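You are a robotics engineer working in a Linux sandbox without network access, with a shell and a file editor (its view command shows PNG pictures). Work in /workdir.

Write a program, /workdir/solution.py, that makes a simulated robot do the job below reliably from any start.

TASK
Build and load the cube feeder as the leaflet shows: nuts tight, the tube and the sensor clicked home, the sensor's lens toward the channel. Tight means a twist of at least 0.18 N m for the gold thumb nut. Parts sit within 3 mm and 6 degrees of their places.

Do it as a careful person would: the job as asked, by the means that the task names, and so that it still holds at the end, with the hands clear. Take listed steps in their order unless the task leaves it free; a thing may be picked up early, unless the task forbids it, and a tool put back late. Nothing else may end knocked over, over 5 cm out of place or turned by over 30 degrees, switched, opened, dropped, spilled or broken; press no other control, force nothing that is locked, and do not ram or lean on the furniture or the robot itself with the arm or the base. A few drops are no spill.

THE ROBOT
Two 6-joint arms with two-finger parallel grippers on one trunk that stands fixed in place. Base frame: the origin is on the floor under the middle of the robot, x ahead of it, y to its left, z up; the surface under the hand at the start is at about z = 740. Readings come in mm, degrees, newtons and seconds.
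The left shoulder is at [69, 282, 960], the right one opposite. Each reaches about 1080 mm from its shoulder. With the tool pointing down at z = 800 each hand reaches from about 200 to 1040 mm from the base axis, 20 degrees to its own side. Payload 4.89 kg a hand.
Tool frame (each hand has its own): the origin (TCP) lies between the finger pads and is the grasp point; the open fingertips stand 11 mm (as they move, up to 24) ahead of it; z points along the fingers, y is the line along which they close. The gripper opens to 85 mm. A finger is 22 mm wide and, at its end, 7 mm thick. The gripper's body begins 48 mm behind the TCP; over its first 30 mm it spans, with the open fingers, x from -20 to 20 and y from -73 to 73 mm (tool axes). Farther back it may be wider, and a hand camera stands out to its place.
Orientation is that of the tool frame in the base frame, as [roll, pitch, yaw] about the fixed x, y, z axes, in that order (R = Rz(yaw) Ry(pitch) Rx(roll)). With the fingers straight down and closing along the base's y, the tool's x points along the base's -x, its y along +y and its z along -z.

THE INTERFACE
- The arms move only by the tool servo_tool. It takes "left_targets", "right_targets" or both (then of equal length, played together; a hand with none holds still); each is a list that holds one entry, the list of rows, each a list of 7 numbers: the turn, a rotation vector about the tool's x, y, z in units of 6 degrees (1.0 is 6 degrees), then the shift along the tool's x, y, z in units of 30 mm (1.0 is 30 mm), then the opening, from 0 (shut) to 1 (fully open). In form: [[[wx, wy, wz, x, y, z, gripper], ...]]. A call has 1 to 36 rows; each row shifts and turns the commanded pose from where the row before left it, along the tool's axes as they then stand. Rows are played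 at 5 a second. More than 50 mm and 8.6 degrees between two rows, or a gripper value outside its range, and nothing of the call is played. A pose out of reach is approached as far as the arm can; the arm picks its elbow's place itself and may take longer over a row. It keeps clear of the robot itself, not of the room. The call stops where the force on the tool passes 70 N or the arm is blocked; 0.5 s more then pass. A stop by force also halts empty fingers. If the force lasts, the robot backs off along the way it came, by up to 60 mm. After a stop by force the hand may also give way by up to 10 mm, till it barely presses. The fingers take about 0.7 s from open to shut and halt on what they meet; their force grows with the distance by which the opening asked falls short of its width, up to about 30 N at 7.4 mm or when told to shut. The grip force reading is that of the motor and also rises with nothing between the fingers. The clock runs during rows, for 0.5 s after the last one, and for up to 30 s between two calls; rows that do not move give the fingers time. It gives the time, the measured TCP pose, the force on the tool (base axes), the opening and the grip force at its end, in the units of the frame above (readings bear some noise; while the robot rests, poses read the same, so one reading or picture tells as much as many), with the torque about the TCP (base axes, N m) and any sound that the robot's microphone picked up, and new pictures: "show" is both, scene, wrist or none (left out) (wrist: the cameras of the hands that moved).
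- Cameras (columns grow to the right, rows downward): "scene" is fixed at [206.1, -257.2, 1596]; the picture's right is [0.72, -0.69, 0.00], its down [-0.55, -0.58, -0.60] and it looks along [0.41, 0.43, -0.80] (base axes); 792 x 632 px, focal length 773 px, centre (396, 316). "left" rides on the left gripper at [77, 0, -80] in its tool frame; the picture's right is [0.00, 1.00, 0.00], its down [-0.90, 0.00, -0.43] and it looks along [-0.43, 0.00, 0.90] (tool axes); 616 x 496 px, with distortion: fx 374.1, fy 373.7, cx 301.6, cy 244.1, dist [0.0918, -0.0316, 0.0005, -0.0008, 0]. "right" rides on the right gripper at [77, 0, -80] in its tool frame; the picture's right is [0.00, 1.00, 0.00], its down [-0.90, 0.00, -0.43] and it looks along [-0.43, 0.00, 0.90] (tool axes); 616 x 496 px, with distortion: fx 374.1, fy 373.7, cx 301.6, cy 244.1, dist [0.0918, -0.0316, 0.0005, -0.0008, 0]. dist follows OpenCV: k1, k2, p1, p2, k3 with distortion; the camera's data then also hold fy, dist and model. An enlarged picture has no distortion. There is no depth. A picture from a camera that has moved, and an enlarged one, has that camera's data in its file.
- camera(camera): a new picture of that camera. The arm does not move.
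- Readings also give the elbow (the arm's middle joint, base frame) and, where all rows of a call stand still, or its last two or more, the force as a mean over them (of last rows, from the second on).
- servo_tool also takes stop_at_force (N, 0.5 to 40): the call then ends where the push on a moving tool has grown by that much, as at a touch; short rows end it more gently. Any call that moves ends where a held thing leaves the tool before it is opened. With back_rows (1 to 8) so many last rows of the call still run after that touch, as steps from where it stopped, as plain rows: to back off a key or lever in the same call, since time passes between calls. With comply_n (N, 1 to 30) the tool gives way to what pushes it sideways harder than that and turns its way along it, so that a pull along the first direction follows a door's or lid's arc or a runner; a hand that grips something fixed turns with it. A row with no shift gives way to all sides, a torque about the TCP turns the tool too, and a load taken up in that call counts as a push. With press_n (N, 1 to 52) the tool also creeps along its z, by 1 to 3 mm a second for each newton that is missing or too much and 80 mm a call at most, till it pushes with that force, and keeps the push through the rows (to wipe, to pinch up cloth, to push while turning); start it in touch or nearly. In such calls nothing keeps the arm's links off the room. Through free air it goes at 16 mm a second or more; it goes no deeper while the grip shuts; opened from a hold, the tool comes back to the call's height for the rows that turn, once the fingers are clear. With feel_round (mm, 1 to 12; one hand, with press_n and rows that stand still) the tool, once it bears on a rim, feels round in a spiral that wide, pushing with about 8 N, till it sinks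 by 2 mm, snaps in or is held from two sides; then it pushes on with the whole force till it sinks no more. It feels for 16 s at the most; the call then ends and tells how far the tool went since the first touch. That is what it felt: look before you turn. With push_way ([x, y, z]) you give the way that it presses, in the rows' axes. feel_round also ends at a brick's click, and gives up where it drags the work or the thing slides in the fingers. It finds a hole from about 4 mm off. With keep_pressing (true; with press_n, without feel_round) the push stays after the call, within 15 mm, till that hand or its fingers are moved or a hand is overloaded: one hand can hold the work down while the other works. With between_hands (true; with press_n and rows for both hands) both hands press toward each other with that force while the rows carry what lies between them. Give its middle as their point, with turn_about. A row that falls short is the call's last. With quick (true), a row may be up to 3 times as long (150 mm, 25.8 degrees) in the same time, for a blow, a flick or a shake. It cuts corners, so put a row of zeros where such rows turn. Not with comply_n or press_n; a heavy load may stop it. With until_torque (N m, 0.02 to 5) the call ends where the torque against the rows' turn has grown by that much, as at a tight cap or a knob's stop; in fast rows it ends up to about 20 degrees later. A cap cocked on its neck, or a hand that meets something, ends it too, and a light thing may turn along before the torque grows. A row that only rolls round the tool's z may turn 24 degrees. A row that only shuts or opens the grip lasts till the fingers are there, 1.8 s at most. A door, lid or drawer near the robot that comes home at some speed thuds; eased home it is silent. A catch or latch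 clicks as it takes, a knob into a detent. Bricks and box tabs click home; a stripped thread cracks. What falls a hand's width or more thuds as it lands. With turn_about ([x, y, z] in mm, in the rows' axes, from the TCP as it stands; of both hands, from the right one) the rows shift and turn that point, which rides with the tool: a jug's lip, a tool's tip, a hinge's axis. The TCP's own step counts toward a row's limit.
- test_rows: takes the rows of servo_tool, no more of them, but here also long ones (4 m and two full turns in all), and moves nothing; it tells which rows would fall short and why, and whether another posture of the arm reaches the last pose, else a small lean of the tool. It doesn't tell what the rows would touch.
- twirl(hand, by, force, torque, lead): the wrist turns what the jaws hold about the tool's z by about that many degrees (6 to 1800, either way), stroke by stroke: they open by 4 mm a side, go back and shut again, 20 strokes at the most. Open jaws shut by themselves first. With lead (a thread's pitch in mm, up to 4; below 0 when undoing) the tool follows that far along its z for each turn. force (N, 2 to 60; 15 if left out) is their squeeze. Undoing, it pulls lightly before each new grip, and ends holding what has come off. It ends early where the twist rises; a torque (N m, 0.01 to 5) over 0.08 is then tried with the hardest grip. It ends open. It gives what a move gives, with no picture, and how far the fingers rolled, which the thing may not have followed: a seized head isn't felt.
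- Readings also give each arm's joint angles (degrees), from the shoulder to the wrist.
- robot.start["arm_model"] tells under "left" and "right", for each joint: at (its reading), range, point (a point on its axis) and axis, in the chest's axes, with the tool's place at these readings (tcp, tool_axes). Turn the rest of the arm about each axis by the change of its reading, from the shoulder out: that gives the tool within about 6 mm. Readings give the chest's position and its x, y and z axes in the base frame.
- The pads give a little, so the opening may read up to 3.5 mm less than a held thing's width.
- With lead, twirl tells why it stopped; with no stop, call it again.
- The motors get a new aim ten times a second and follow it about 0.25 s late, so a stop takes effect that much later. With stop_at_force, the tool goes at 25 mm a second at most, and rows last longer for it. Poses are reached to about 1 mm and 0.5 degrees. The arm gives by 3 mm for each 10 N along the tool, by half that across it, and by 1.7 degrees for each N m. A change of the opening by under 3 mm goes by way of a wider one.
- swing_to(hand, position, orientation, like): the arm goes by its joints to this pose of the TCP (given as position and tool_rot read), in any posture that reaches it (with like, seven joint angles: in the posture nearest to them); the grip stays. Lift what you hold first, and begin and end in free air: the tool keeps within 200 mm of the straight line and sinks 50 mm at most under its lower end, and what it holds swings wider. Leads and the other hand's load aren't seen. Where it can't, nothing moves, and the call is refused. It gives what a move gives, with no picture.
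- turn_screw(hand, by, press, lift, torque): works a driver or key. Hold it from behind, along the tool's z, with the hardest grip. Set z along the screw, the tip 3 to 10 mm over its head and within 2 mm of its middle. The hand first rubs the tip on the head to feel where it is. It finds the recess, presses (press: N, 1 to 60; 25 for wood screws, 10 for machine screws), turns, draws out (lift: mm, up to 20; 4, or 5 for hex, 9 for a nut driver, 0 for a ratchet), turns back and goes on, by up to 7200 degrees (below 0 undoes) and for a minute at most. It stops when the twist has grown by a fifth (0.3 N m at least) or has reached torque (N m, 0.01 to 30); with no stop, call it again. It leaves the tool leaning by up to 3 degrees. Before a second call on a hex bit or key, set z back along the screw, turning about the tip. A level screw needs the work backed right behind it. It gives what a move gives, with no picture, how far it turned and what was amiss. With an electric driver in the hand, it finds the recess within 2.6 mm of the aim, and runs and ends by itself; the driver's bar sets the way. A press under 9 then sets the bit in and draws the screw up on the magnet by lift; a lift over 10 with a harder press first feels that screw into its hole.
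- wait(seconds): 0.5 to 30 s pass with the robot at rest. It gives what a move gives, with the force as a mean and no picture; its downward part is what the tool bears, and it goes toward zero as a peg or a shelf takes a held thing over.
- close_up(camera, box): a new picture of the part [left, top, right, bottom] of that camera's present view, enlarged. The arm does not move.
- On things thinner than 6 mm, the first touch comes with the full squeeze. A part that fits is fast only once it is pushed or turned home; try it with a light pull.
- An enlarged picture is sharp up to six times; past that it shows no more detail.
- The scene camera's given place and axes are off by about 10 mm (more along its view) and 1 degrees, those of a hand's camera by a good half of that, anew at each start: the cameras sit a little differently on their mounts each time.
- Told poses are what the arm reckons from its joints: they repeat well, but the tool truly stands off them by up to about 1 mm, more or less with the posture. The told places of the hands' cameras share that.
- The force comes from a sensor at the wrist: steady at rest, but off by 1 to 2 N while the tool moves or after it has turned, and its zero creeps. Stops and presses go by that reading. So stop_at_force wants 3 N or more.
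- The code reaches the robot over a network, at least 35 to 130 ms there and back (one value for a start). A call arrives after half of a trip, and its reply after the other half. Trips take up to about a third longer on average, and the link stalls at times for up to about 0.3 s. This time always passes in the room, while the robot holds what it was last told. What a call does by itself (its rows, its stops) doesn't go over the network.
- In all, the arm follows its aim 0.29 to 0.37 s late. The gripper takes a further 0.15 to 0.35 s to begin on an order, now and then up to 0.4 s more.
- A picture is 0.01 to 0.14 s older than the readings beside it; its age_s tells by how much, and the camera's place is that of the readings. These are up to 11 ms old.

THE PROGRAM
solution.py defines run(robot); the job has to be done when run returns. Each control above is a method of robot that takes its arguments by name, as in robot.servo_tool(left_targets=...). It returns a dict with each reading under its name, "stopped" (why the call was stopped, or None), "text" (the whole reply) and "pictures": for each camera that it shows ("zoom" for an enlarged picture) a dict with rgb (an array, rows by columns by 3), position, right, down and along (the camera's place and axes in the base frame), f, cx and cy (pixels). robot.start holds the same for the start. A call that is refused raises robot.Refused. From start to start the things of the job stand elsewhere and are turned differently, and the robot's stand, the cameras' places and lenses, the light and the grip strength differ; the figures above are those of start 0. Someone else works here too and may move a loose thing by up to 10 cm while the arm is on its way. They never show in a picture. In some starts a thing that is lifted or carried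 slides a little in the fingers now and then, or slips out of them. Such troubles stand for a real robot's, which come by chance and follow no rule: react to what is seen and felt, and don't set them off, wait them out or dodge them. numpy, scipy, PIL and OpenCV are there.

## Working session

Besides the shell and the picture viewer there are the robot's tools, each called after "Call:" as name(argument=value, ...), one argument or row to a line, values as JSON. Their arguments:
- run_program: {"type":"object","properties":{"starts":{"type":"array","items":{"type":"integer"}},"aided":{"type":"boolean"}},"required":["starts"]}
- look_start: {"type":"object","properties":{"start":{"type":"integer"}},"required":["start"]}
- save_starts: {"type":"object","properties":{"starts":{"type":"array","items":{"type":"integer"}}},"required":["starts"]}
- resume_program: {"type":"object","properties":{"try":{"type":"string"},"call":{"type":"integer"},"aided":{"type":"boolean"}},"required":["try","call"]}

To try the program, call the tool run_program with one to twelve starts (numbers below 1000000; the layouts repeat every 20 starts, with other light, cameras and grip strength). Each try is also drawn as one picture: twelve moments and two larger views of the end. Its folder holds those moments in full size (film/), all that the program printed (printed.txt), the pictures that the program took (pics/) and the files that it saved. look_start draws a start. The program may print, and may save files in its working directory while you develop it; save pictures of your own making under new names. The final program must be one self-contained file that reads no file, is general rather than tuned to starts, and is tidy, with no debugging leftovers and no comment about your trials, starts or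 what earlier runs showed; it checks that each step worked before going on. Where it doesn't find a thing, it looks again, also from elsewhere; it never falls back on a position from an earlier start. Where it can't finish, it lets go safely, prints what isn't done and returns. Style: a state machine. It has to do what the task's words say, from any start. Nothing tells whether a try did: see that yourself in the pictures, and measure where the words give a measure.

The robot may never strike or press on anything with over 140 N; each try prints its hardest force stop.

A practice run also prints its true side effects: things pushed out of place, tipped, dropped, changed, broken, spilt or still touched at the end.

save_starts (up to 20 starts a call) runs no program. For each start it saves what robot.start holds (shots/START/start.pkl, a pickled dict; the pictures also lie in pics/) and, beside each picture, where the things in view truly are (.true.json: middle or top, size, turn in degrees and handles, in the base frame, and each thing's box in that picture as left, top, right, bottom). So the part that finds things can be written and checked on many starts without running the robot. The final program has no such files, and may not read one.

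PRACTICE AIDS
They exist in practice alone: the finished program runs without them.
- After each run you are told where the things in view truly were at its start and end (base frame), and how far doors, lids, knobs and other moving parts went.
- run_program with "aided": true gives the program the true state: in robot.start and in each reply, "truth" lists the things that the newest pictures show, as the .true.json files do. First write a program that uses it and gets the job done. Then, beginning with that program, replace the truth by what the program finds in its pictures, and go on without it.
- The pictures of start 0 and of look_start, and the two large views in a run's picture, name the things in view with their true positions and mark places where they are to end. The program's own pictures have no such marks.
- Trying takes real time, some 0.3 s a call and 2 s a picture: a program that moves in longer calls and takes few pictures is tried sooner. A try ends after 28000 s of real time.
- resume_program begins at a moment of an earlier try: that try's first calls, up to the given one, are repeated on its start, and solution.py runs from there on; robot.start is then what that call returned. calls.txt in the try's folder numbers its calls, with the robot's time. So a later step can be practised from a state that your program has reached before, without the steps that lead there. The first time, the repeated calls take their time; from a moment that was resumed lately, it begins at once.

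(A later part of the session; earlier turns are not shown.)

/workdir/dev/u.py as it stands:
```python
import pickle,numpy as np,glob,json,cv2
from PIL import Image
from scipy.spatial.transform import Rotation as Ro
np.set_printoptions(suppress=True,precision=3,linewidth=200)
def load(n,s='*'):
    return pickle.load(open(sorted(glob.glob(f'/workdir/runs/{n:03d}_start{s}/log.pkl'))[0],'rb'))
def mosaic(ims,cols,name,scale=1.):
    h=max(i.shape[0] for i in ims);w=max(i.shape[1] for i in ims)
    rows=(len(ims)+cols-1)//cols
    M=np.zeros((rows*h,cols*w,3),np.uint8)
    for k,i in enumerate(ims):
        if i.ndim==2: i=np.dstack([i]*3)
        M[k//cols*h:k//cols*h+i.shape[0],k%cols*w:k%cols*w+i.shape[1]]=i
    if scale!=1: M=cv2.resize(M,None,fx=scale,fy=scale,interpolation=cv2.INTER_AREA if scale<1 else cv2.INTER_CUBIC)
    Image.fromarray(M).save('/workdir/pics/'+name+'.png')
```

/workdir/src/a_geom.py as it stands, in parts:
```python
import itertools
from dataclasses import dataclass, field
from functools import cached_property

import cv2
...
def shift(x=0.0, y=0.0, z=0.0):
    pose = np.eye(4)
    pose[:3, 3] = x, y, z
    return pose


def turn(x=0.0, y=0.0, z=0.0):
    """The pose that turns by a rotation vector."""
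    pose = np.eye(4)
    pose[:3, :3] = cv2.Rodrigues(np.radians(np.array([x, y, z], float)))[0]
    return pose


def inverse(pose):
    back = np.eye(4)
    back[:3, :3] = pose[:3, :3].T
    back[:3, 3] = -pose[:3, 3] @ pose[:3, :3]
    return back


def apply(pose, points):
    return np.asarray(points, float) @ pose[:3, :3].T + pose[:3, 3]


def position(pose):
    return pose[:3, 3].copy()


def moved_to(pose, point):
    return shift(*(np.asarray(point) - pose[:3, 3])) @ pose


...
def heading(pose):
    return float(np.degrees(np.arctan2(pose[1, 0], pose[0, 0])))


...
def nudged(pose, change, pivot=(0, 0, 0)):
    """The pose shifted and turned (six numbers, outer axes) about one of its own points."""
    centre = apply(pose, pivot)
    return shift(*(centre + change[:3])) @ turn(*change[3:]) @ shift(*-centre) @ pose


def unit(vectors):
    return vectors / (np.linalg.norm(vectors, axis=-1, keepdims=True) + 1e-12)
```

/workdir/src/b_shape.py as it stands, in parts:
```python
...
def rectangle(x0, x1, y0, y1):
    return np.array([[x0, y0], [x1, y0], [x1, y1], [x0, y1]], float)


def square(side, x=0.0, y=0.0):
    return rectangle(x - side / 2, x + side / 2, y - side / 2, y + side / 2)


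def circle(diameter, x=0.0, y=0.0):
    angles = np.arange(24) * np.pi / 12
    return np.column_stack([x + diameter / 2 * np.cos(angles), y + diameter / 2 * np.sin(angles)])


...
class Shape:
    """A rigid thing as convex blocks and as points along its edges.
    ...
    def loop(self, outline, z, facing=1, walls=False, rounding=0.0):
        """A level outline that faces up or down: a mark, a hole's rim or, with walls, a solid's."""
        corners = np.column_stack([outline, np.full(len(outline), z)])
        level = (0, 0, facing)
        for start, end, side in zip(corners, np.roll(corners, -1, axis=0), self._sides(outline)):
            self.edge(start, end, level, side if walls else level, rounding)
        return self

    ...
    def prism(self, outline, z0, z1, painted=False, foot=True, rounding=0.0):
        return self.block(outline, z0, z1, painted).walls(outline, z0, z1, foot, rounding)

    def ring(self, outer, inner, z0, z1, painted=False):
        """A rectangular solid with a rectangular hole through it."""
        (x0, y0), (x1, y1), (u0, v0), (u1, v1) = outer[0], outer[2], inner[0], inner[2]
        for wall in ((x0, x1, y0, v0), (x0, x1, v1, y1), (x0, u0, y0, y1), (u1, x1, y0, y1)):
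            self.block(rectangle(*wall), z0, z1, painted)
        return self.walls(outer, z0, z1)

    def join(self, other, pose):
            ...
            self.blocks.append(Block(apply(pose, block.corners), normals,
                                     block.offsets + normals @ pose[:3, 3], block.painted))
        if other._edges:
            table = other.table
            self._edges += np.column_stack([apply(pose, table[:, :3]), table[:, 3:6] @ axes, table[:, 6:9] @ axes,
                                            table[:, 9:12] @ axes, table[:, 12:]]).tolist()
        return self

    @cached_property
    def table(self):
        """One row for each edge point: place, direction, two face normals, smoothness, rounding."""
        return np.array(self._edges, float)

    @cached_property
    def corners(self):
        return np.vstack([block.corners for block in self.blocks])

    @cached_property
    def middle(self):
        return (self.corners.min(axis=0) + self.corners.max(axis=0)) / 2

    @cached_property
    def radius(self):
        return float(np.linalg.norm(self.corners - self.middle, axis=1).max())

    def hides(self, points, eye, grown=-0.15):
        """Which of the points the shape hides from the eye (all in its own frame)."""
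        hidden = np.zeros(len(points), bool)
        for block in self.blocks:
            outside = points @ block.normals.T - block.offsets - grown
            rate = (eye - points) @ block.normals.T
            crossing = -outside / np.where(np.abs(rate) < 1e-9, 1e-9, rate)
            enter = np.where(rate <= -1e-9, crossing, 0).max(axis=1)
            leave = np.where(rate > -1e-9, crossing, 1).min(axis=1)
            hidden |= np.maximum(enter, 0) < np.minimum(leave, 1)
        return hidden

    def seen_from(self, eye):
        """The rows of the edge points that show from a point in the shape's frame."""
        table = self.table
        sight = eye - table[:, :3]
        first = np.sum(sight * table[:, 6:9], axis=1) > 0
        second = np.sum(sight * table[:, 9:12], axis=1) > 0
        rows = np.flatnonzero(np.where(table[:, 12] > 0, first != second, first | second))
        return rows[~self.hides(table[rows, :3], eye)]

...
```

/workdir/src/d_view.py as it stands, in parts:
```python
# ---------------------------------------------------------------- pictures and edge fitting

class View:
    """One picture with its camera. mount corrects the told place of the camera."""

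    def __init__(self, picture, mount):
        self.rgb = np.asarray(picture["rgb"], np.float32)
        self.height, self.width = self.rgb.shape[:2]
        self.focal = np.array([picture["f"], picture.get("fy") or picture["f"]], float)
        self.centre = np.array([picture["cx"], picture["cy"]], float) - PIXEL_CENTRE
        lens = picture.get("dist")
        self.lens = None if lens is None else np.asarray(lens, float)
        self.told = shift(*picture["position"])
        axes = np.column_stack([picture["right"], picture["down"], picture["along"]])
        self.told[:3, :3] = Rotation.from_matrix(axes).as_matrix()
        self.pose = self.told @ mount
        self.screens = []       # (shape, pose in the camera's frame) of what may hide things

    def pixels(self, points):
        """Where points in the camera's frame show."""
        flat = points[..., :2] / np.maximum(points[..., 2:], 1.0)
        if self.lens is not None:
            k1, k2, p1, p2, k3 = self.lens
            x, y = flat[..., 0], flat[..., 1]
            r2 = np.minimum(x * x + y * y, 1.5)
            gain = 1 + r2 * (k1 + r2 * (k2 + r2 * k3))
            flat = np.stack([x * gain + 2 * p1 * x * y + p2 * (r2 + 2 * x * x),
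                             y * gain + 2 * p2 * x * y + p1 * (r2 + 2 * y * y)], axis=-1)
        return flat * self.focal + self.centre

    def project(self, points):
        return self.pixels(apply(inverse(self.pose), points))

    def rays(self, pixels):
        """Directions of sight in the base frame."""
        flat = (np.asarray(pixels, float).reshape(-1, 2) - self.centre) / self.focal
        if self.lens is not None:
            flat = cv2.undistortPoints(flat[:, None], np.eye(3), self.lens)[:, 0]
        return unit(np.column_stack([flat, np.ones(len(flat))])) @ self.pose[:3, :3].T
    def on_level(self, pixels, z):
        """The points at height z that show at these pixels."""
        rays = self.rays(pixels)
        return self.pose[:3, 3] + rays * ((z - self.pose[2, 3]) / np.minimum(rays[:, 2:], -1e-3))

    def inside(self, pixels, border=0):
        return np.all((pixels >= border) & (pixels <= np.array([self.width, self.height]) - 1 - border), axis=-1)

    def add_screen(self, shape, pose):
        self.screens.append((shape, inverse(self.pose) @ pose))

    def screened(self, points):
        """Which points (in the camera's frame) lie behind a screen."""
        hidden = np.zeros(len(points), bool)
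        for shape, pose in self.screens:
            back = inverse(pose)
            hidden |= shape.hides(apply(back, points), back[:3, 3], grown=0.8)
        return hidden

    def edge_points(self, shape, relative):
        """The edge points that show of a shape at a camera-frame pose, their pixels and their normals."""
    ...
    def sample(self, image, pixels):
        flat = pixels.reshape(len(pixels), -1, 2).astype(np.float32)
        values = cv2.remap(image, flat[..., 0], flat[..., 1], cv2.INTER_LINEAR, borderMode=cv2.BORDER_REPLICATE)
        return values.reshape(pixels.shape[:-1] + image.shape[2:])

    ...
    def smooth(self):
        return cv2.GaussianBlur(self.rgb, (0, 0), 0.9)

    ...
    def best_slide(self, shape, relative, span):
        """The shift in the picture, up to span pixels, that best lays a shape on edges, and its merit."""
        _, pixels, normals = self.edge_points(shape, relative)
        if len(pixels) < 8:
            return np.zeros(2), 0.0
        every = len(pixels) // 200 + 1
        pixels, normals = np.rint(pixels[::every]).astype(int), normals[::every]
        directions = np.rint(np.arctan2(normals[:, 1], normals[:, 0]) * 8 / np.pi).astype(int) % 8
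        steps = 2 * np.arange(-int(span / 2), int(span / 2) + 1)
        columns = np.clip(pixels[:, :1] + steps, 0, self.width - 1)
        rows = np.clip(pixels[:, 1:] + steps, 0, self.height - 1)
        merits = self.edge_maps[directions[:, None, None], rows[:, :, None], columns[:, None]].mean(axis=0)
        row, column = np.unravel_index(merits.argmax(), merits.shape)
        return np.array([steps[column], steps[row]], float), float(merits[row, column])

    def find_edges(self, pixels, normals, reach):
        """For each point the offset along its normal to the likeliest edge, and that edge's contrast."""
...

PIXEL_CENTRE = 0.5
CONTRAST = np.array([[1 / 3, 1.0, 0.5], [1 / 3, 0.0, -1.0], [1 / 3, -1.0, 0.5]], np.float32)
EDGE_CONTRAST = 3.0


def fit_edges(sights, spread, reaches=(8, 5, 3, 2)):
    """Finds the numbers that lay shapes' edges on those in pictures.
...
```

View /workdir/pics/a.png

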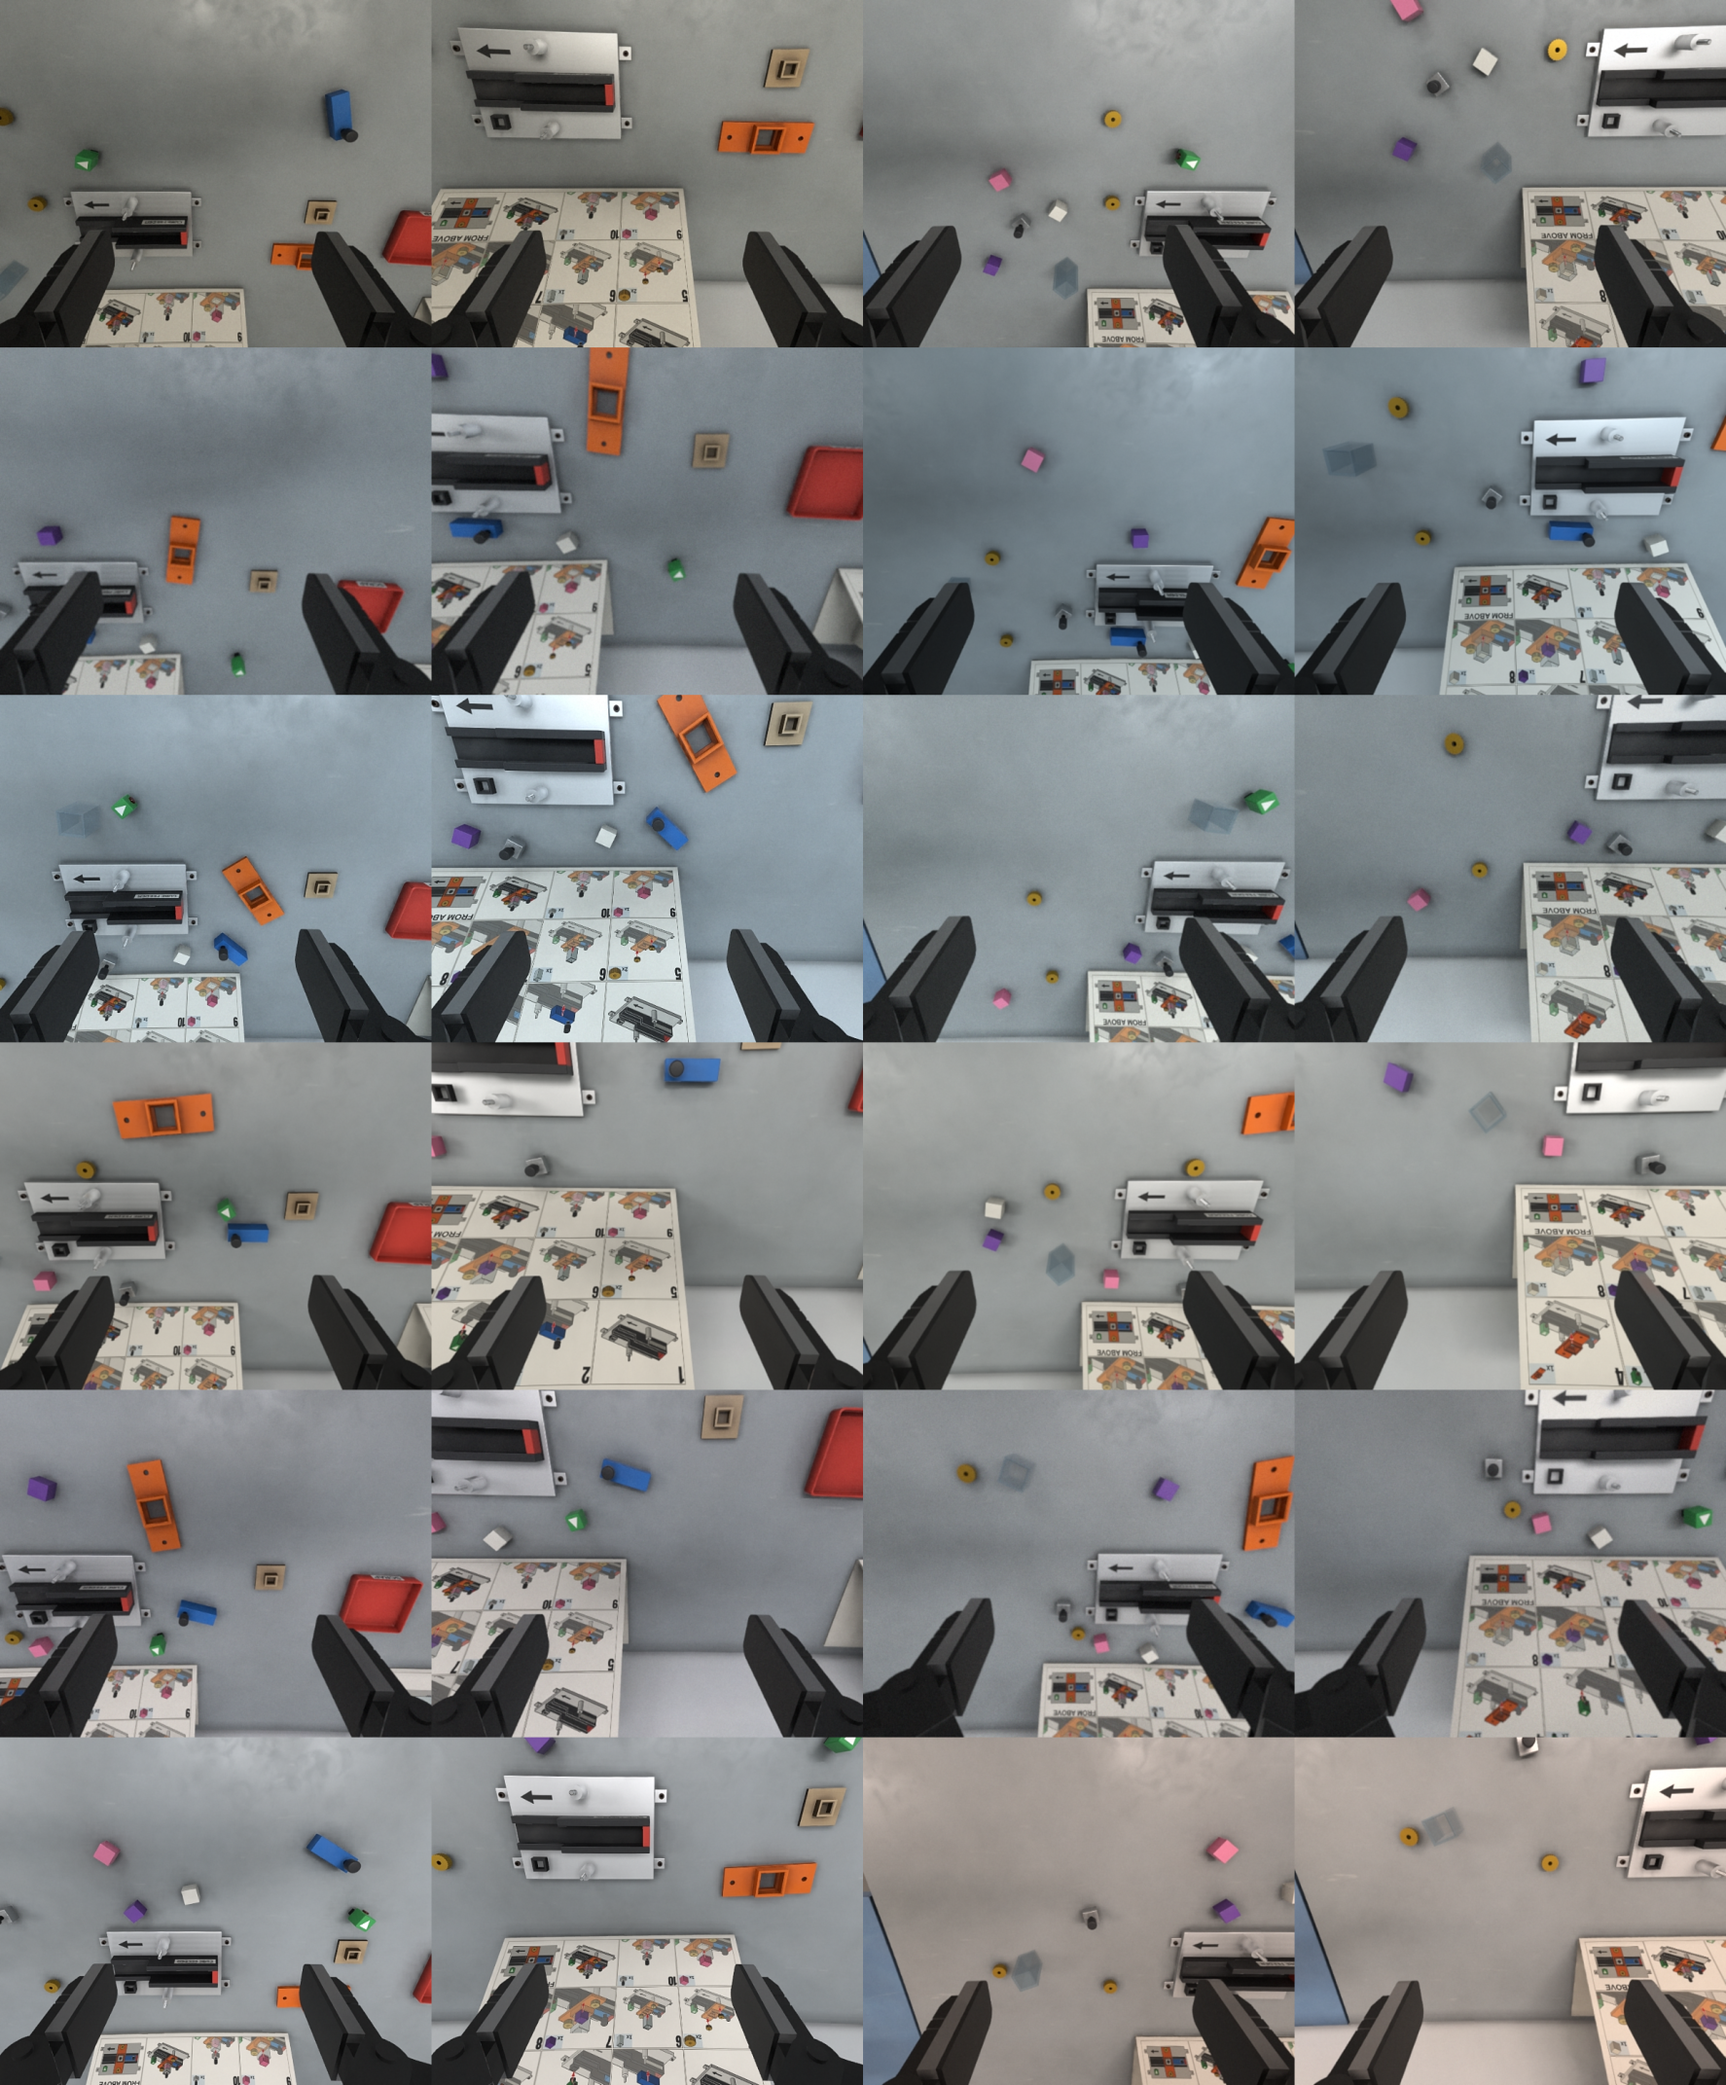

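```bash
cd /workdir; python - <<'EOF'
import re
s=open('src/b_shape.py').read()
old=s[s.index("    def hides(self"):s.index("    def seen_from")]
new='''    def entries(self, eye, sights, grown=0.0):
        """For each block, at what multiple of each line of sight it is entered (all in the shape's frame)."""
        found = []
        for block in self.blocks:
            rate = sights @ block.normals.T + 1e-12
            crossing = (block.offsets + grown - block.normals @ eye) / rate
            enter = np.where(rate < 0, crossing, 0).max(axis=1, initial=0)
            leave = np.where(rate > 0, crossing, np.inf).min(axis=1)
            found.append(np.where(enter < leave, enter, np.inf))
        return np.array(found)

    def hides(self, points, eye, grown=-0.15):
        return self.entries(eye, points - eye, grown).min(axis=0) < 1

'''
s=s.replace(old,new)
open('src/b_shape.py','w').write(s)

s=open('src/a_geom.py').read()
s=s.replace('''import itertools
from dataclasses import dataclass, field
from functools import cached_property
''','''import copy
import itertools
from collections import Counter
from dataclasses import dataclass
from enum import Enum, auto
from functools import cached_property, lru_cache
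''')
s=s.replace('''def unit(vectors):''','''def wrapped(angle):
    return (angle + 180) % 360 - 180


def unit(vectors):''')
s=s.rstrip('\n')+'''


POINTING_DOWN = turn(y=180)     # the tool, fingers down, its camera on the robot's side


'''
open('src/a_geom.py','w').write(s)
EOF
cat > src/c_parts.py <<'EOF'
# ---------------------------------------------------------------- the kit
# A part's origin is the middle of its foot. The feeder's x runs along the channel to the outlet.

def feeder_shape():
    shape = Shape(5).prism(rectangle(-104.3, 104.3, -74.3, 74.3), 0, 10, foot=False, rounding=0.9)
    channel = rectangle(-98, 99.7, -23.9, 23.9)
    shape.block(channel, 10, 17.7).loop(channel, 10, -1, walls=True)
    shape.prism(rectangle(-98, -88.3, -13.9, 13.9), 17.7, 43.9, painted=True)
    shape.ring(square(21, 74.85, 47.87), square(12.6, 74.85, 47.87), 10, 21.6)
    arrow = np.array([(42.5, -3), (70, -3), (70, -9), (87.3, 0), (70, 9), (70, 3), (42.5, 3)])
    shape.loop(arrow - (0, 48.1), 10)
    for side in (-1, 1):
        wall = sorted((13.9 * side, 23.9 * side))
        shape.prism(rectangle(-98, 29.85, *wall), 17.7, 43.9, foot=False)
        shape.prism(rectangle(29.85, 99.7, *wall), 17.7, 24.9, foot=False)
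        shape.prism(circle(18, 0, 56 * side), 10, 44.5, foot=False)
        shape.prism(circle(6, 0, 56 * side), 44.5, 63.4, foot=False)
        for end in (-1, 1):
            shape.prism(square(18, 113.7 * end, 50 * side), 0, 3.2, foot=False, rounding=0.9)
    return shape


def leaflet_shape():
    """The sheet leans back from the middle of its lower edge, along y; the wall stands behind it."""
    shape = Shape(8).join(Shape(8).prism(rectangle(-210, 210, 0, 303), -2, 0, painted=True, foot=False), SHEET)
    return shape.block(rectangle(-900, 900, 195, 250), 0, 900)


def pusher_shape():
    shape = Shape(2.5).prism(rectangle(-35, 35, -12.5, 12.5), 0, 24, painted=True, rounding=0.5)
    return shape.prism(circle(9.5, -23), 24, 35).prism(circle(18, -23), 35, 49.5)


def sensor_shape():
    shape = Shape(1.5).prism(square(11.6), 0, 14).prism(rectangle(-11, 11, -12, 12), 14, 44, painted=True, rounding=2)
    triangle = np.array([(0, -8.5), (6.8, 7), (-6.8, 7)])
    shape.loop(triangle, 44.1).block(triangle, 44, 44.1)
    return shape.join(Shape(1.5).block(circle(10), 0, 2), shift(0, -12, 30) @ turn(x=90))


def bridge_shape():
    shape = Shape(3).ring(rectangle(-25, 25, -70, 70), square(27.5), 0, 8, painted=True)
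    shape.ring(square(44.2), square(34.6), 8, 22, painted=True).loop(square(38.1), 22)
    return shape.loop(square(27.5), 0).loop(circle(7.75, 0, 56), 8).loop(circle(7.75, 0, -56), 8)


def nut_shape():
    return Shape(2).prism(circle(14), 0, 5, painted=True).prism(circle(25.5), 5, 15, painted=True).loop(circle(6.6), 15)


def tube_shape():
    return Shape(3).ring(square(34.2), square(27.5), 0, 62, painted=True).loop(square(27.5), 0)


def cube_shape():
    return Shape(2).prism(square(25), 0, 25, painted=True, rounding=0.8)


def weight_shape():
    shape = Shape(2).prism(square(25), 0, 18, rounding=0.8).prism(circle(8), 18, 28, painted=True)
    return shape.prism(circle(16), 28, 44.5, painted=True, rounding=1)


def stand_shape():
    return Shape(3).prism(square(50), 0, 5, painted=True).ring(square(21), square(12.6), 5, 17, painted=True)


SHEET = shift(z=1.5) @ turn(x=61)
UPRIGHT = (np.eye(4),)
UPSIDE_DOWN = (turn(x=180),)
SIDEWAYS = (turn(x=90), turn(x=-90), turn(y=90), turn(y=-90))


@dataclass(frozen=True)
class Handle:
    """Where a part is gripped, and the turns about its z with which the jaws may close on it."""
    point: tuple
    width: float
    turns: tuple


@dataclass(frozen=True, eq=False)
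class Kind:
    name: str
    shape: Shape
    colour: str
    symmetry: int               # the turn about its z that leaves it the same
    rests: tuple = UPRIGHT      # the ways it may lie
    handle: Handle = None
    count: int = 1


ROUND = 15
QUARTERS = (0, 90, 180, 270)

FEEDER = Kind("feeder", feeder_shape(), "red", 360)
LEAFLET = Kind("leaflet", leaflet_shape(), "cream", 360)
STAND = Kind("sensor stand", stand_shape(), "tan", 90)
PUSHER = Kind("pusher", pusher_shape(), "blue", 360, UPRIGHT + SIDEWAYS,
              Handle((-23, 0, 42), 18, tuple(range(90, 271, 30))))
SENSOR = Kind("sensor", sensor_shape(), "green", 360, UPRIGHT + SIDEWAYS + UPSIDE_DOWN,
              Handle((0, 0, 31), 22, (90, 270)))
BRIDGE = Kind("bridge", bridge_shape(), "orange", 180, UPRIGHT, Handle((0, 0, 19.5), 44.2, QUARTERS))
NUT = Kind("nut", nut_shape(), "gold", ROUND, UPRIGHT + SIDEWAYS[:1] + UPSIDE_DOWN,
           Handle((0, 0, 13.5), 25.5, tuple(range(0, 360, 30))), count=2)
TUBE = Kind("tube", tube_shape(), "glass", 90, UPRIGHT + SIDEWAYS[:1], Handle((0, 0, 44), 34.2, QUARTERS))
CUBES = [Kind(f"{name} cube", cube_shape(), colour, 90, UPRIGHT, Handle((0, 0, 21), 25, QUARTERS))
         for name, colour in (("purple", "purple"), ("white", "cream"), ("pink", "pink"))]
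WEIGHT = Kind("weight", weight_shape(), "black", 90, UPRIGHT + SIDEWAYS[:1],
              Handle((0, 0, 36), 16, tuple(range(0, 360, 45))))
LOOSE_KINDS = [PUSHER, SENSOR, BRIDGE, NUT, STAND, TUBE, *CUBES, WEIGHT]


EOF
python - <<'EOF'
s=open('/workdir/src/d_view.py').read()
head='''# ---------------------------------------------------------------- pictures

CONTRAST = np.array([[1 / 3, 1.0, 0.5], [1 / 3, 0.0, -1.0], [1 / 3, -1.0, 0.5]], np.float32)
EDGE_CONTRAST = 3.0
COLOURS = {     # hue and its tolerance, saturation range, brightness range; the table is a grey of 1
    "red": (3, 8, 0.45, 1, 0.3, 9),
    "orange": (20, 9, 0.55, 1, 0.2, 9),
    "tan": (31, 7, 0.25, 0.55, 0.3, 9),
    "gold": (43, 10, 0.5, 1, 0.2, 9),
    "cream": (50, 25, 0.04, 0.25, 0.45, 9),
    "green": (128, 22, 0.25, 1, 0.2, 9),
    "glass": (205, 22, 0.05, 0.38, 0.45, 9),
    "blue": (215, 12, 0.4, 1, 0.2, 9),
    "purple": (270, 18, 0.25, 1, 0.2, 9),
    "pink": (338, 13, 0.22, 0.7, 0.3, 9),
    "black": (0, 180, 0, 0.4, 0, 0.5),
}


class View:
    """One picture and the pose of its camera. tint is the table's colour in that camera."""

    def __init__(self, rgb, focal, centre, lens, pose, tint):
        self.rgb, self.focal, self.centre, self.lens, self.pose, self.tint = rgb, focal, centre, lens, pose, tint
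        self.size = np.array(rgb.shape[1::-1])
        self.screens = []       # (shape, pose in the camera's frame) of what may hide things

    def cropped(self, middle, half, scale):
        """The square about a pixel, resized."""
        low = np.clip(np.rint(middle - half), 0, self.size - 8).astype(int)
        high = np.clip(np.rint(middle + half), low + 8, self.size).astype(int)
        rgb = cv2.resize(self.rgb[low[1]:high[1], low[0]:high[0]], None, fx=scale, fy=scale,
                         interpolation=cv2.INTER_AREA if scale < 1 else cv2.INTER_CUBIC)
        view = View(rgb, self.focal * scale, (self.centre - low + 0.5) * scale - 0.5, self.lens, self.pose, self.tint)
        view.screens = self.screens
        return view

'''
body=s[s.index("    def pixels(self"):]
body=body.replace('''PIXEL_CENTRE = 0.5
CONTRAST = np.array([[1 / 3, 1.0, 0.5], [1 / 3, 0.0, -1.0], [1 / 3, -1.0, 0.5]], np.float32)
EDGE_CONTRAST = 3.0


''','')
body=body.replace("np.array([self.width, self.height])","self.size").replace("self.width - 1","self.size[0] - 1").replace("self.height - 1","self.size[1] - 1")
body=body.replace('''    def add_screen(self, shape, pose):
        self.screens.append((shape, inverse(self.pose) @ pose))
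''','''    def scale_at(self, point):
        """Pixels per mm at a point."""
        return self.focal[0] / max(apply(inverse(self.pose), point)[2], 1.0)

    def behind(self, solids):
        """The same view, aware that these (shape, pose) may hide things."""
        view = copy.copy(self)
        view.screens = self.screens + [(shape, inverse(self.pose) @ pose) for shape, pose in solids]
        return view
''')
body=body.replace('''    @cached_property
    def edge_maps(self):''','''    @cached_property
    def tones(self):
        tones = cv2.cvtColor(np.maximum(cv2.GaussianBlur(self.rgb, (0, 0), 1.2), 1) / self.tint, cv2.COLOR_RGB2HSV)
        return cv2.split(tones)

    def coloured(self, colour):
        """Which pixels bear a colour."""
        hue, saturation, brightness = self.tones
        middle, tolerance, palest, deepest, darkest, lightest = COLOURS[colour]
        found = ((np.abs(wrapped(hue - middle)) <= tolerance) & (saturation >= palest) & (saturation <= deepest)
                 & (brightness >= darkest) & (brightness <= lightest))
        if colour == "cream":
            found |= (self.smooth.max(axis=2) > 240) & (saturation <= deepest)
        return found

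    @cached_property
    def edge_maps(self):''')
open('/workdir/src/d_view.py','w').write(head+body)
EOF
cat > src/e_find.py <<'EOF'
# ---------------------------------------------------------------- finding things

LYING = (8, 8, 0, 0, 0, 8)      # how far a fit may shift and turn a thing that lies flat


@dataclass(eq=False)
class Thing:
    kind: Kind
    pose: np.ndarray
    edges: float = 1.0          # the share of its edges that a picture bore out
    colour: float = 1.0         # how well its colour filled its outline there

    @property
    def solid(self):
        return self.kind.shape, self.pose

    @property
    def middle(self):
        return apply(self.pose, self.kind.shape.middle)

    @property
    def merit(self):
        return self.edges + 0.5 * self.colour

    @property
    def sure(self):
        return self.edges > 0.5 and self.colour > 0.3 and self.merit > 0.9


def colour_overlap(view, kind, pose):
    """Overlap (0 to 1) between where a thing at this pose would show its colour and where that shows."""
    outline = view.project(apply(pose, np.vstack([block.corners for block in kind.shape.blocks if block.painted])))
    low, high = outline.min(axis=0), outline.max(axis=0)
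    pixels = low + (high - low) * np.array(list(itertools.product(np.linspace(-0.15, 1.15, 36), repeat=2)))
    pixels = np.rint(pixels[view.inside(pixels)]).astype(int)
    if len(pixels) < 20:
        return 0.0
    rays, eye = view.rays(pixels), position(view.pose)
    entries = kind.shape.entries(apply(inverse(pose), eye), rays @ pose[:3, :3])
    hit = np.isfinite(entries.min(axis=0))
    expected = hit & np.array([block.painted for block in kind.shape.blocks])[entries.argmin(axis=0)]
    reach = np.where(expected, entries.min(axis=0), 3000)
    plain = ~view.screened(rays @ view.pose[:3, :3] * reach[:, None])
    shown = view.coloured(kind.colour)[pixels[:, 1], pixels[:, 0]]
    return np.sum(expected & shown & plain) / max(np.sum((expected | shown) & plain), 20)


def refit(view, kind, pose, spread=LYING, reach=2.5):
    """The thing as it shows near a pose; its edges are looked for within reach (mm) of where they are due."""
    pivot, back = kind.shape.middle, inverse(view.pose)
    widest = np.clip(reach * view.scale_at(apply(pose, pivot)), 3, 30)
    numbers, (edges,) = fit_edges([(view, kind.shape, lambda change: back @ nudged(pose, change, pivot))],
                                  spread, np.geomspace(widest, 2, 5))
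    pose = nudged(pose, numbers, pivot)
    return Thing(kind, pose, edges, colour_overlap(view, kind, pose))


def slid(view, kind, pose, span):
    """The pose shifted levelly, by up to span (mm), onto the edges that suit it best, and its merit."""
    middle = apply(pose, kind.shape.middle)
    slide, merit = view.best_slide(kind.shape, inverse(view.pose) @ pose, span * view.scale_at(middle))
    return merit, shift(*(view.on_level(view.project(middle) + slide, middle[2])[0] - middle)) @ pose


def best_match(view, kind, guesses, span, spread=LYING, kept=3):
    """The best fit of a kind, from rough guesses at its pose."""
    middle = np.mean([apply(pose, kind.shape.middle) for pose in guesses], axis=0)
    scale = view.scale_at(middle)
    wanted = max(50 / kind.shape.radius, 1.0)
    small = view.cropped(view.project(middle), (2 * kind.shape.radius + span) * scale, wanted / scale)
    ranked = sorted((slid(small, kind, pose, span) for pose in guesses), key=lambda entry: -entry[0])
    rough = [refit(small, kind, pose, spread) for _, pose in ranked[:kept]]
    return max((refit(view, kind, thing.pose, spread, reach=1) for thing in rough), key=lambda thing: thing.merit)


def paint_of(kind):
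    """The middle of a kind's painted blocks, and about how large an area they show."""
    corners = np.vstack([block.corners for block in kind.shape.blocks if block.painted])
    sides = np.sort(np.ptp(corners, axis=0))
    return (corners.min(axis=0) + corners.max(axis=0)) / 2, sides[1] * sides[2]


def patches(view, kind, level):
    """Points about a level where a patch shows that has the colour and the size of a kind, likeliest first."""
    middle, area = paint_of(kind)
    mask = view.coloured(kind.colour).astype(np.uint8)
    for way in (cv2.MORPH_CLOSE, cv2.MORPH_OPEN):
        mask = cv2.morphologyEx(mask, way, np.ones((3, 3), np.uint8))
    _, _, stats, centres = cv2.connectedComponentsWithStats(mask)
    found = []
    for pixel, pixel_area in zip(centres[1:], stats[1:, cv2.CC_STAT_AREA]):
        point = view.on_level(pixel, level + middle[2])[0]
        size = pixel_area / view.scale_at(point) ** 2 / area
        whole = view.inside(pixel, 0.5 * np.sqrt(area) * view.scale_at(point))
        if 0.12 < size < 3.5 and whole and not view.screened(apply(inverse(view.pose), [point]))[0]:
            found.append((abs(np.log(size)), point))
    return [point for _, point in sorted(found, key=lambda entry: entry[0])]


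def identify(view, kind, point, level):
    """The best account of a patch as a thing of this kind that rests on a level."""
    pixel, paint = view.project(point), paint_of(kind)[0]
    matches = []
    for rest in kind.rests:
        rest = shift(z=level - apply(rest, kind.shape.corners)[:, 2].min()) @ rest
        place = view.on_level(pixel, apply(rest, paint)[2])[0]
        turns = np.arange(0, kind.symmetry if abs(rest[2, 2]) > 0.5 else 360, 5 if kind.shape.radius > 60 else 10)
        guesses = [moved_to(turn(z=angle) @ rest, place) @ shift(*-paint) for angle in turns]
        matches.append(best_match(view, kind, guesses, span=8))
    return max(matches, key=lambda thing: thing.merit)


EOF
cat > src/f_hand.py <<'EOF'
# ---------------------------------------------------------------- the gripper

FULL_OPENING = 85.0
PAD_DEPTH = 9.0         # a part's handle lies this far behind the fingertips


def fingertip(opening):
    """How far ahead of the TCP the fingertips stand; they swing on links."""
    return np.sqrt(57.15 ** 2 - (opening / 2 - 5.6) ** 2) - 32.55


def finger_boxes(opening):
    """The fingers as boxes (x0, x1, y0, y1, z0, z1) in the tool's frame."""
    tip, half = fingertip(opening), opening / 2
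    boxes = []
    for side in (-1, 1):
        for width, inner, outer, back, front in ((11, 0, 6.6, 6.5, 0), (11, 0, 13.5, 43, 6.5), (18, 3, 31, 72, 43)):
            boxes.append((-width, width, *sorted((side * (half + inner), side * (half + outer))), tip - back, tip - front))
    return boxes


BODY_BOXES = [(-20, 20, -73, 73, -80, -48), (-56, 40, -40, 40, -125, -80), (40, 100, -15, 15, -120, -78),
              (-40, 40, -40, 40, -205, -125), (-55, 55, -55, 55, -300, -205)]


@lru_cache(maxsize=None)
def finger_shape(opening):
    shape = Shape(1)
    for *outline, z0, z1 in finger_boxes(opening):
        shape.block(rectangle(*outline), z0, z1)
    return shape


def box_points(box, spacing):
    """Points on a box's faces."""
    axes = [np.linspace(low, high, int(np.ceil((high - low) / spacing)) + 1) for low, high in zip(box[::2], box[1::2])]
    points = np.array(list(itertools.product(*axes)))
    return points[np.any((points == box[::2]) | (points == box[1::2]), axis=1)]


@lru_cache(maxsize=None)
def gripper_points(*openings):
    """Points all over the gripper, with its fingers at each of these openings."""
    fingers = [box_points(box, 8) for opening in openings for box in finger_boxes(opening)]
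    return np.vstack(fingers + [box_points(box, 22) for box in BODY_BOXES])


EOF
cat > dev/core.py <<'EOF'
from u import *
import os
for f in sorted(glob.glob('/workdir/src/*.py')):
    exec(compile(open(f).read(),f,'exec'))
def mkview(p,mount=np.eye(4),tint=None):
    told=shift(*p['position']); told[:3,:3]=Rotation.from_matrix(np.column_stack([p['right'],p['down'],p['along']])).as_matrix()
    rgb=np.asarray(p['rgb'],np.float32)
    if tint is None: tint=np.median(rgb[:300].reshape(-1,3),0)
    v=View(rgb,np.array([p['f'],p.get('fy') or p['f']]),np.array([p['cx'],p['cy']])-.5,None if p.get('dist') is None else np.array(p['dist'],float),told@mount,tint.astype(np.float32))
    v.told=told
    if 'tool' in p:
        t,R=p['tool']; T=shift(*t); T[:3,:3]=R; v.tool=T
        v=v.behind([(finger_shape(round(p['width'])),T)])
    return v
def draw(view,items,up=1,text=''):
    im=cv2.resize(np.clip(view.rgb,0,255).astype(np.uint8),None,fx=up,fy=up,interpolation=cv2.INTER_CUBIC)
    for shape,pose in items:
        rows,px,n=view.edge_points(shape,inverse(view.pose)@pose)
        if not len(px): continue
        off,con=view.find_edges(px,n,2)
        for p,o,c in zip(px,off,con):
            q=((p+.5)*up-.5)
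            cv2.circle(im,(int(q[0]*16),int(q[1]*16)),22,(0,255,0) if abs(o)<1.5 and c>EDGE_CONTRAST else (255,0,255),-1,cv2.LINE_AA,4)
    if text: cv2.putText(im,text,(3,20),0,.7,(255,255,0),2)
    return im
EOF
cat > dev/t1.py <<'EOF'
from core import *
import time
for s in range(20):
    L=load(7 if 0<s<11 else 8,s); o=[]
    t0=time.time()
    for i,p in enumerate(L):
        v=mkview(p,tint=mkview(L[i//2*2]).tint)
        for q in patches(v,FEEDER,740):
            t=identify(v,FEEDER,q,740); u=refit(v,FEEDER,t.pose,(5,5,10,1,1,1))
            o.append('%d:(%.0f,%.0f,%.0f) %.2f>%.2f %.2f'%(i,*position(t.pose)[:2],heading(t.pose),t.edges,u.edges,u.colour))
    print(s,' | '.join(o),'%.1fs'%(time.time()-t0))
EOF
cd dev; python t1.py
```

```text
0 0:(701,162,-90) 0.83>0.91 0.81 | 1:(698,161,-90) 0.79>0.93 0.75 1.9s
1 0:(745,106,-90) 0.90>0.92 0.65 | 1:(744,108,-91) 0.88>0.92 0.74 | 2:(738,107,-95) 0.47>0.52 0.45 2.5s
2 0:(795,2,-91) 0.66>0.76 0.66 | 1:(792,5,-90) 0.84>0.86 0.85 | 3:(797,15,-90) 0.56>0.89 0.88 2.7s
3 0:(701,101,-90) 0.82>0.93 0.64 | 1:(698,102,-90) 0.84>0.95 0.71 | 2:(695,115,-91) 0.73>0.89 0.70 2.8s
4 0:(736,62,-90) 0.82>0.82 0.55 | 1:(740,62,-90) 0.86>0.88 0.74 | 2:(744,73,-91) 0.68>0.82 0.41 2.8s
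5 0:(744,107,-89) 0.90>0.95 0.74 | 1:(743,105,-90) 0.88>0.93 0.74 | 2:(744,106,-90) 0.83>0.90 0.83 2.6s
6 0:(649,58,-90) 0.81>0.88 0.73 | 1:(649,59,-90) 0.93>0.96 0.82 | 2:(646,64,-90) 0.71>0.89 0.89 2.7s
7 0:(694,12,-90) 0.88>0.88 0.83 | 1:(694,13,-90) 0.95>0.95 0.87 | 1:(1355,79,-33) 0.44>0.45 0.10 | 2:(683,16,-90) 0.83>0.85 0.19 | 3:(685,17,-90) 0.88>0.94 0.58 4.3s
8 0:(745,114,-90) 0.83>0.89 0.67 | 1:(744,113,-90) 0.87>0.87 0.74 | 2:(744,105,-90) 0.77>0.85 0.89 2.7s
9 0:(702,59,-89) 0.85>0.89 0.57 | 1:(702,57,-89) 0.94>0.95 0.78 | 2:(708,67,-90) 0.66>0.91 0.83 2.3s
10 0:(748,57,-90) 0.90>0.92 0.60 | 1:(748,58,-90) 0.78>0.93 0.79 | 2:(739,67,-90) 0.87>0.86 0.84 | 3:(739,65,-90) 0.90>0.90 0.89 3.7s
11 0:(650,64,-89) 0.84>0.91 0.69 | 1:(650,63,-89) 0.98>0.97 0.79 | 1:(1128,171,-128) 0.32>0.34 0.12 | 2:(645,66,-90) 0.88>0.88 0.86 3.6s
12 0:(688,2,-90) 0.85>0.82 0.81 | 1:(690,2,-90) 0.87>0.97 0.88 | 1:(1237,-13,-122) 0.47>0.47 0.00 | 2:(692,7,-90) 0.93>0.93 0.82 | 3:(694,8,-90) 0.94>0.95 0.86 4.3s
13 0:(749,165,-90) 0.89>0.92 0.79 | 1:(752,162,-90) 0.79>0.90 0.73 1.9s
14 0:(637,13,-90) 0.66>0.88 0.84 | 1:(1082,39,-132) 0.39>0.38 0.23 | 2:(650,12,-90) 0.72>0.93 0.83 2.8s
15 0:(738,111,-90) 0.82>0.88 0.67 | 1:(742,111,-90) 0.67>0.91 0.70 | 2:(747,100,-90) 0.81>0.81 0.81 2.6s
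16 0:(745,107,-90) 0.87>0.88 0.63 | 1:(743,106,-90) 0.85>0.91 0.76 | 2:(747,123,-90) 0.71>0.72 0.77 2.4s
17 0:(640,70,-90) 0.83>0.87 0.63 | 2:(651,62,-90) 0.66>0.89 0.88 2.1s
18 0:(647,56,-90) 0.88>0.88 0.80 | 1:(647,58,-90) 0.91>0.92 0.80 | 2:(648,65,-90) 0.72>0.89 0.58 2.7s
19 0:(642,107,-90) 0.79>0.88 0.66 | 2:(635,103,-90) 0.74>0.84 0.89 1.8s
```

```bash
cd /workdir; cat >> src/e_find.py <<'EOF'
def find_leaflet(views, feeder):
    """The leaflet, which stands beyond the feeder and faces the robot; None if it doesn't show."""
    rim = [((x, 0, 0), (0, 10, 0)) for x in range(-200, 201, 20)]
    rim += [((210 * side, y, 0), (-10 * side, 0, 0)) for side in (-1, 1) for y in range(10, 200, 20)]
    places, inward = np.array(rim, float).transpose(1, 0, 2)
    feet = position(feeder) + list(itertools.product(range(90, 400, 10), range(-300, 301, 12), [0]))
    papers = [cv2.GaussianBlur(view.coloured(LEAFLET.colour).astype(np.float32), (0, 0), 3) for view in views]
    trials = []
    for angle in range(-120, -59, 4):
        merits = np.zeros(len(feet))
        for view, paper in zip(views, papers):
            within, without = (view.project(feet[:, None] + apply(turn(z=angle) @ SHEET, places + way * inward))
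                               for way in (1, -1))
            merits += np.sum((view.sample(paper, within) - view.sample(paper, without)) * view.inside(without), axis=1)
        trials.append((merits.max(), shift(*feet[merits.argmax()]) @ turn(z=angle)))
    merit, pose = max(trials, key=lambda trial: trial[0])
    sights = [(view, LEAFLET.shape, lambda change, view=view: inverse(view.pose) @ nudged(pose, change))
              for view in views]
    print("leaflet merit", merit)  #DEV
    return Thing(LEAFLET, nudged(pose, fit_edges(sights, LYING)[0])) if merit > 12 else None


EOF
cat > dev/t2.py <<'EOF'
from core import *
import time,sys
def calibrated(s):
    L=load(7 if 0<s<11 else 8,s)
    V=[mkview(p,tint=mkview(L[i//2*2]).tint) for i,p in enumerate(L)]
    T={}
    for p in L:
        for t in p['truth']: T[t['name'],round(t['centre'][0])]=t
    for t in json.load(open(f'../shots/{s}/pics/000_scene.true.json'))['things']: T[t['name'],round(t['centre'][0])]=t
    F=[]
    for i,v in enumerate(V):
        c=[refit(v,FEEDER,identify(v,FEEDER,q,740).pose,(5,5,10,1,1,1)) for q in patches(v,FEEDER,740)]
        F.append(max(c,key=lambda t:t.merit,default=None))
    b=max((f for f in F if f),key=lambda t:t.merit); B=shift(*position(b.pose)[:2],740)@turn(z=heading(b.pose))
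    for h in(0,2):
        c=[(F[i].merit,i) for i in(h,h+1) if F[i] and F[i].sure]
        if c:
            i=max(c)[1]; M=inverse(V[i].pose)@B@inverse(F[i].pose)@V[i].pose
            for j in(h,h+1): V[j]=mkview(L[j],M,V[j].tint)
    return V,B,T
if __name__=='__main__':
    out=[];ims=[]
    for s in range(20):
        V,B,T=calibrated(s); t0=time.time()
        l=find_leaflet(V,B); t=[t for k,t in T.items() if k[0]=='feeder leaflet'][0]
        print(s,apply(l.pose,[0,95,0]).round(0),round(heading(l.pose),1),t['centre'],t['yaw'],round(time.time()-t0,1))
        out.append((V,B,T,l.pose))
        if s in(1,3,6,13,17,19):
            W=Shape(10).loop(rectangle(-900,900,195,1000),0)
            ims.append(draw(V[3],[l.solid,(W,l.pose)]))
    for V,*_ in out:
        for v in V:
            for k in('smooth','tones','edge_maps'): v.__dict__.pop(k,None)
    pickle.dump([([ (v.pose,v.tint) for v in V],B,T,l) for V,B,T,l in out],open('t2.pkl','wb'))
    mosaic(ims,3,'a')
EOF
cd dev; python t2.py | paste - -
```

```text
leaflet merit 62.747962951660156	0 [982. 140. 740.] -90.7 [979.0, 137.0, 873.0] -91.0 1.3
leaflet merit 84.5932846069336	1 [1011.  110.  740.] -89.6 [1011.0, 114.0, 873.0] -90.0 1.4Traceback (most recent call last):
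  File "/workdir/dev/t2.py", line 30, in <module>
    ims.append(draw(V[3],[l.solid,(W,l.pose)]))
               ~~~~^^^^^^^^^^^^^^^^^^^^^^^^^^^
  File "/workdir/dev/core.py", line 18, in draw
    rows,px,n=view.edge_points(shape,inverse(view.pose)@pose)
              ~~~~~~~~~~~~~~~~^^^^^^^^^^^^^^^^^^^^^^^^^^^^^^^
  File "/workdir/src/d_view.py", line 89, in edge_points
    rows = shape.seen_from(eye)
  File "/workdir/src/b_shape.py", line 133, in seen_from
    return rows[~self.hides(table[rows, :3], eye)]
                 ~~~~~~~~~~^^^^^^^^^^^^^^^^^^^^^^
  File "/workdir/src/b_shape.py", line 124, in hides
    return self.entries(eye, points - eye, grown).min(axis=0) < 1
           ~~~~~~~~~~~~~~~~~~~~~~~~~~~~~~~~~~~~~~~~~~^^^^^^^^
    return umr_minimum(a, axis, None, out, keepdims, initial, where)
ValueError: zero-size array to reduction operation minimum which has no identity
```

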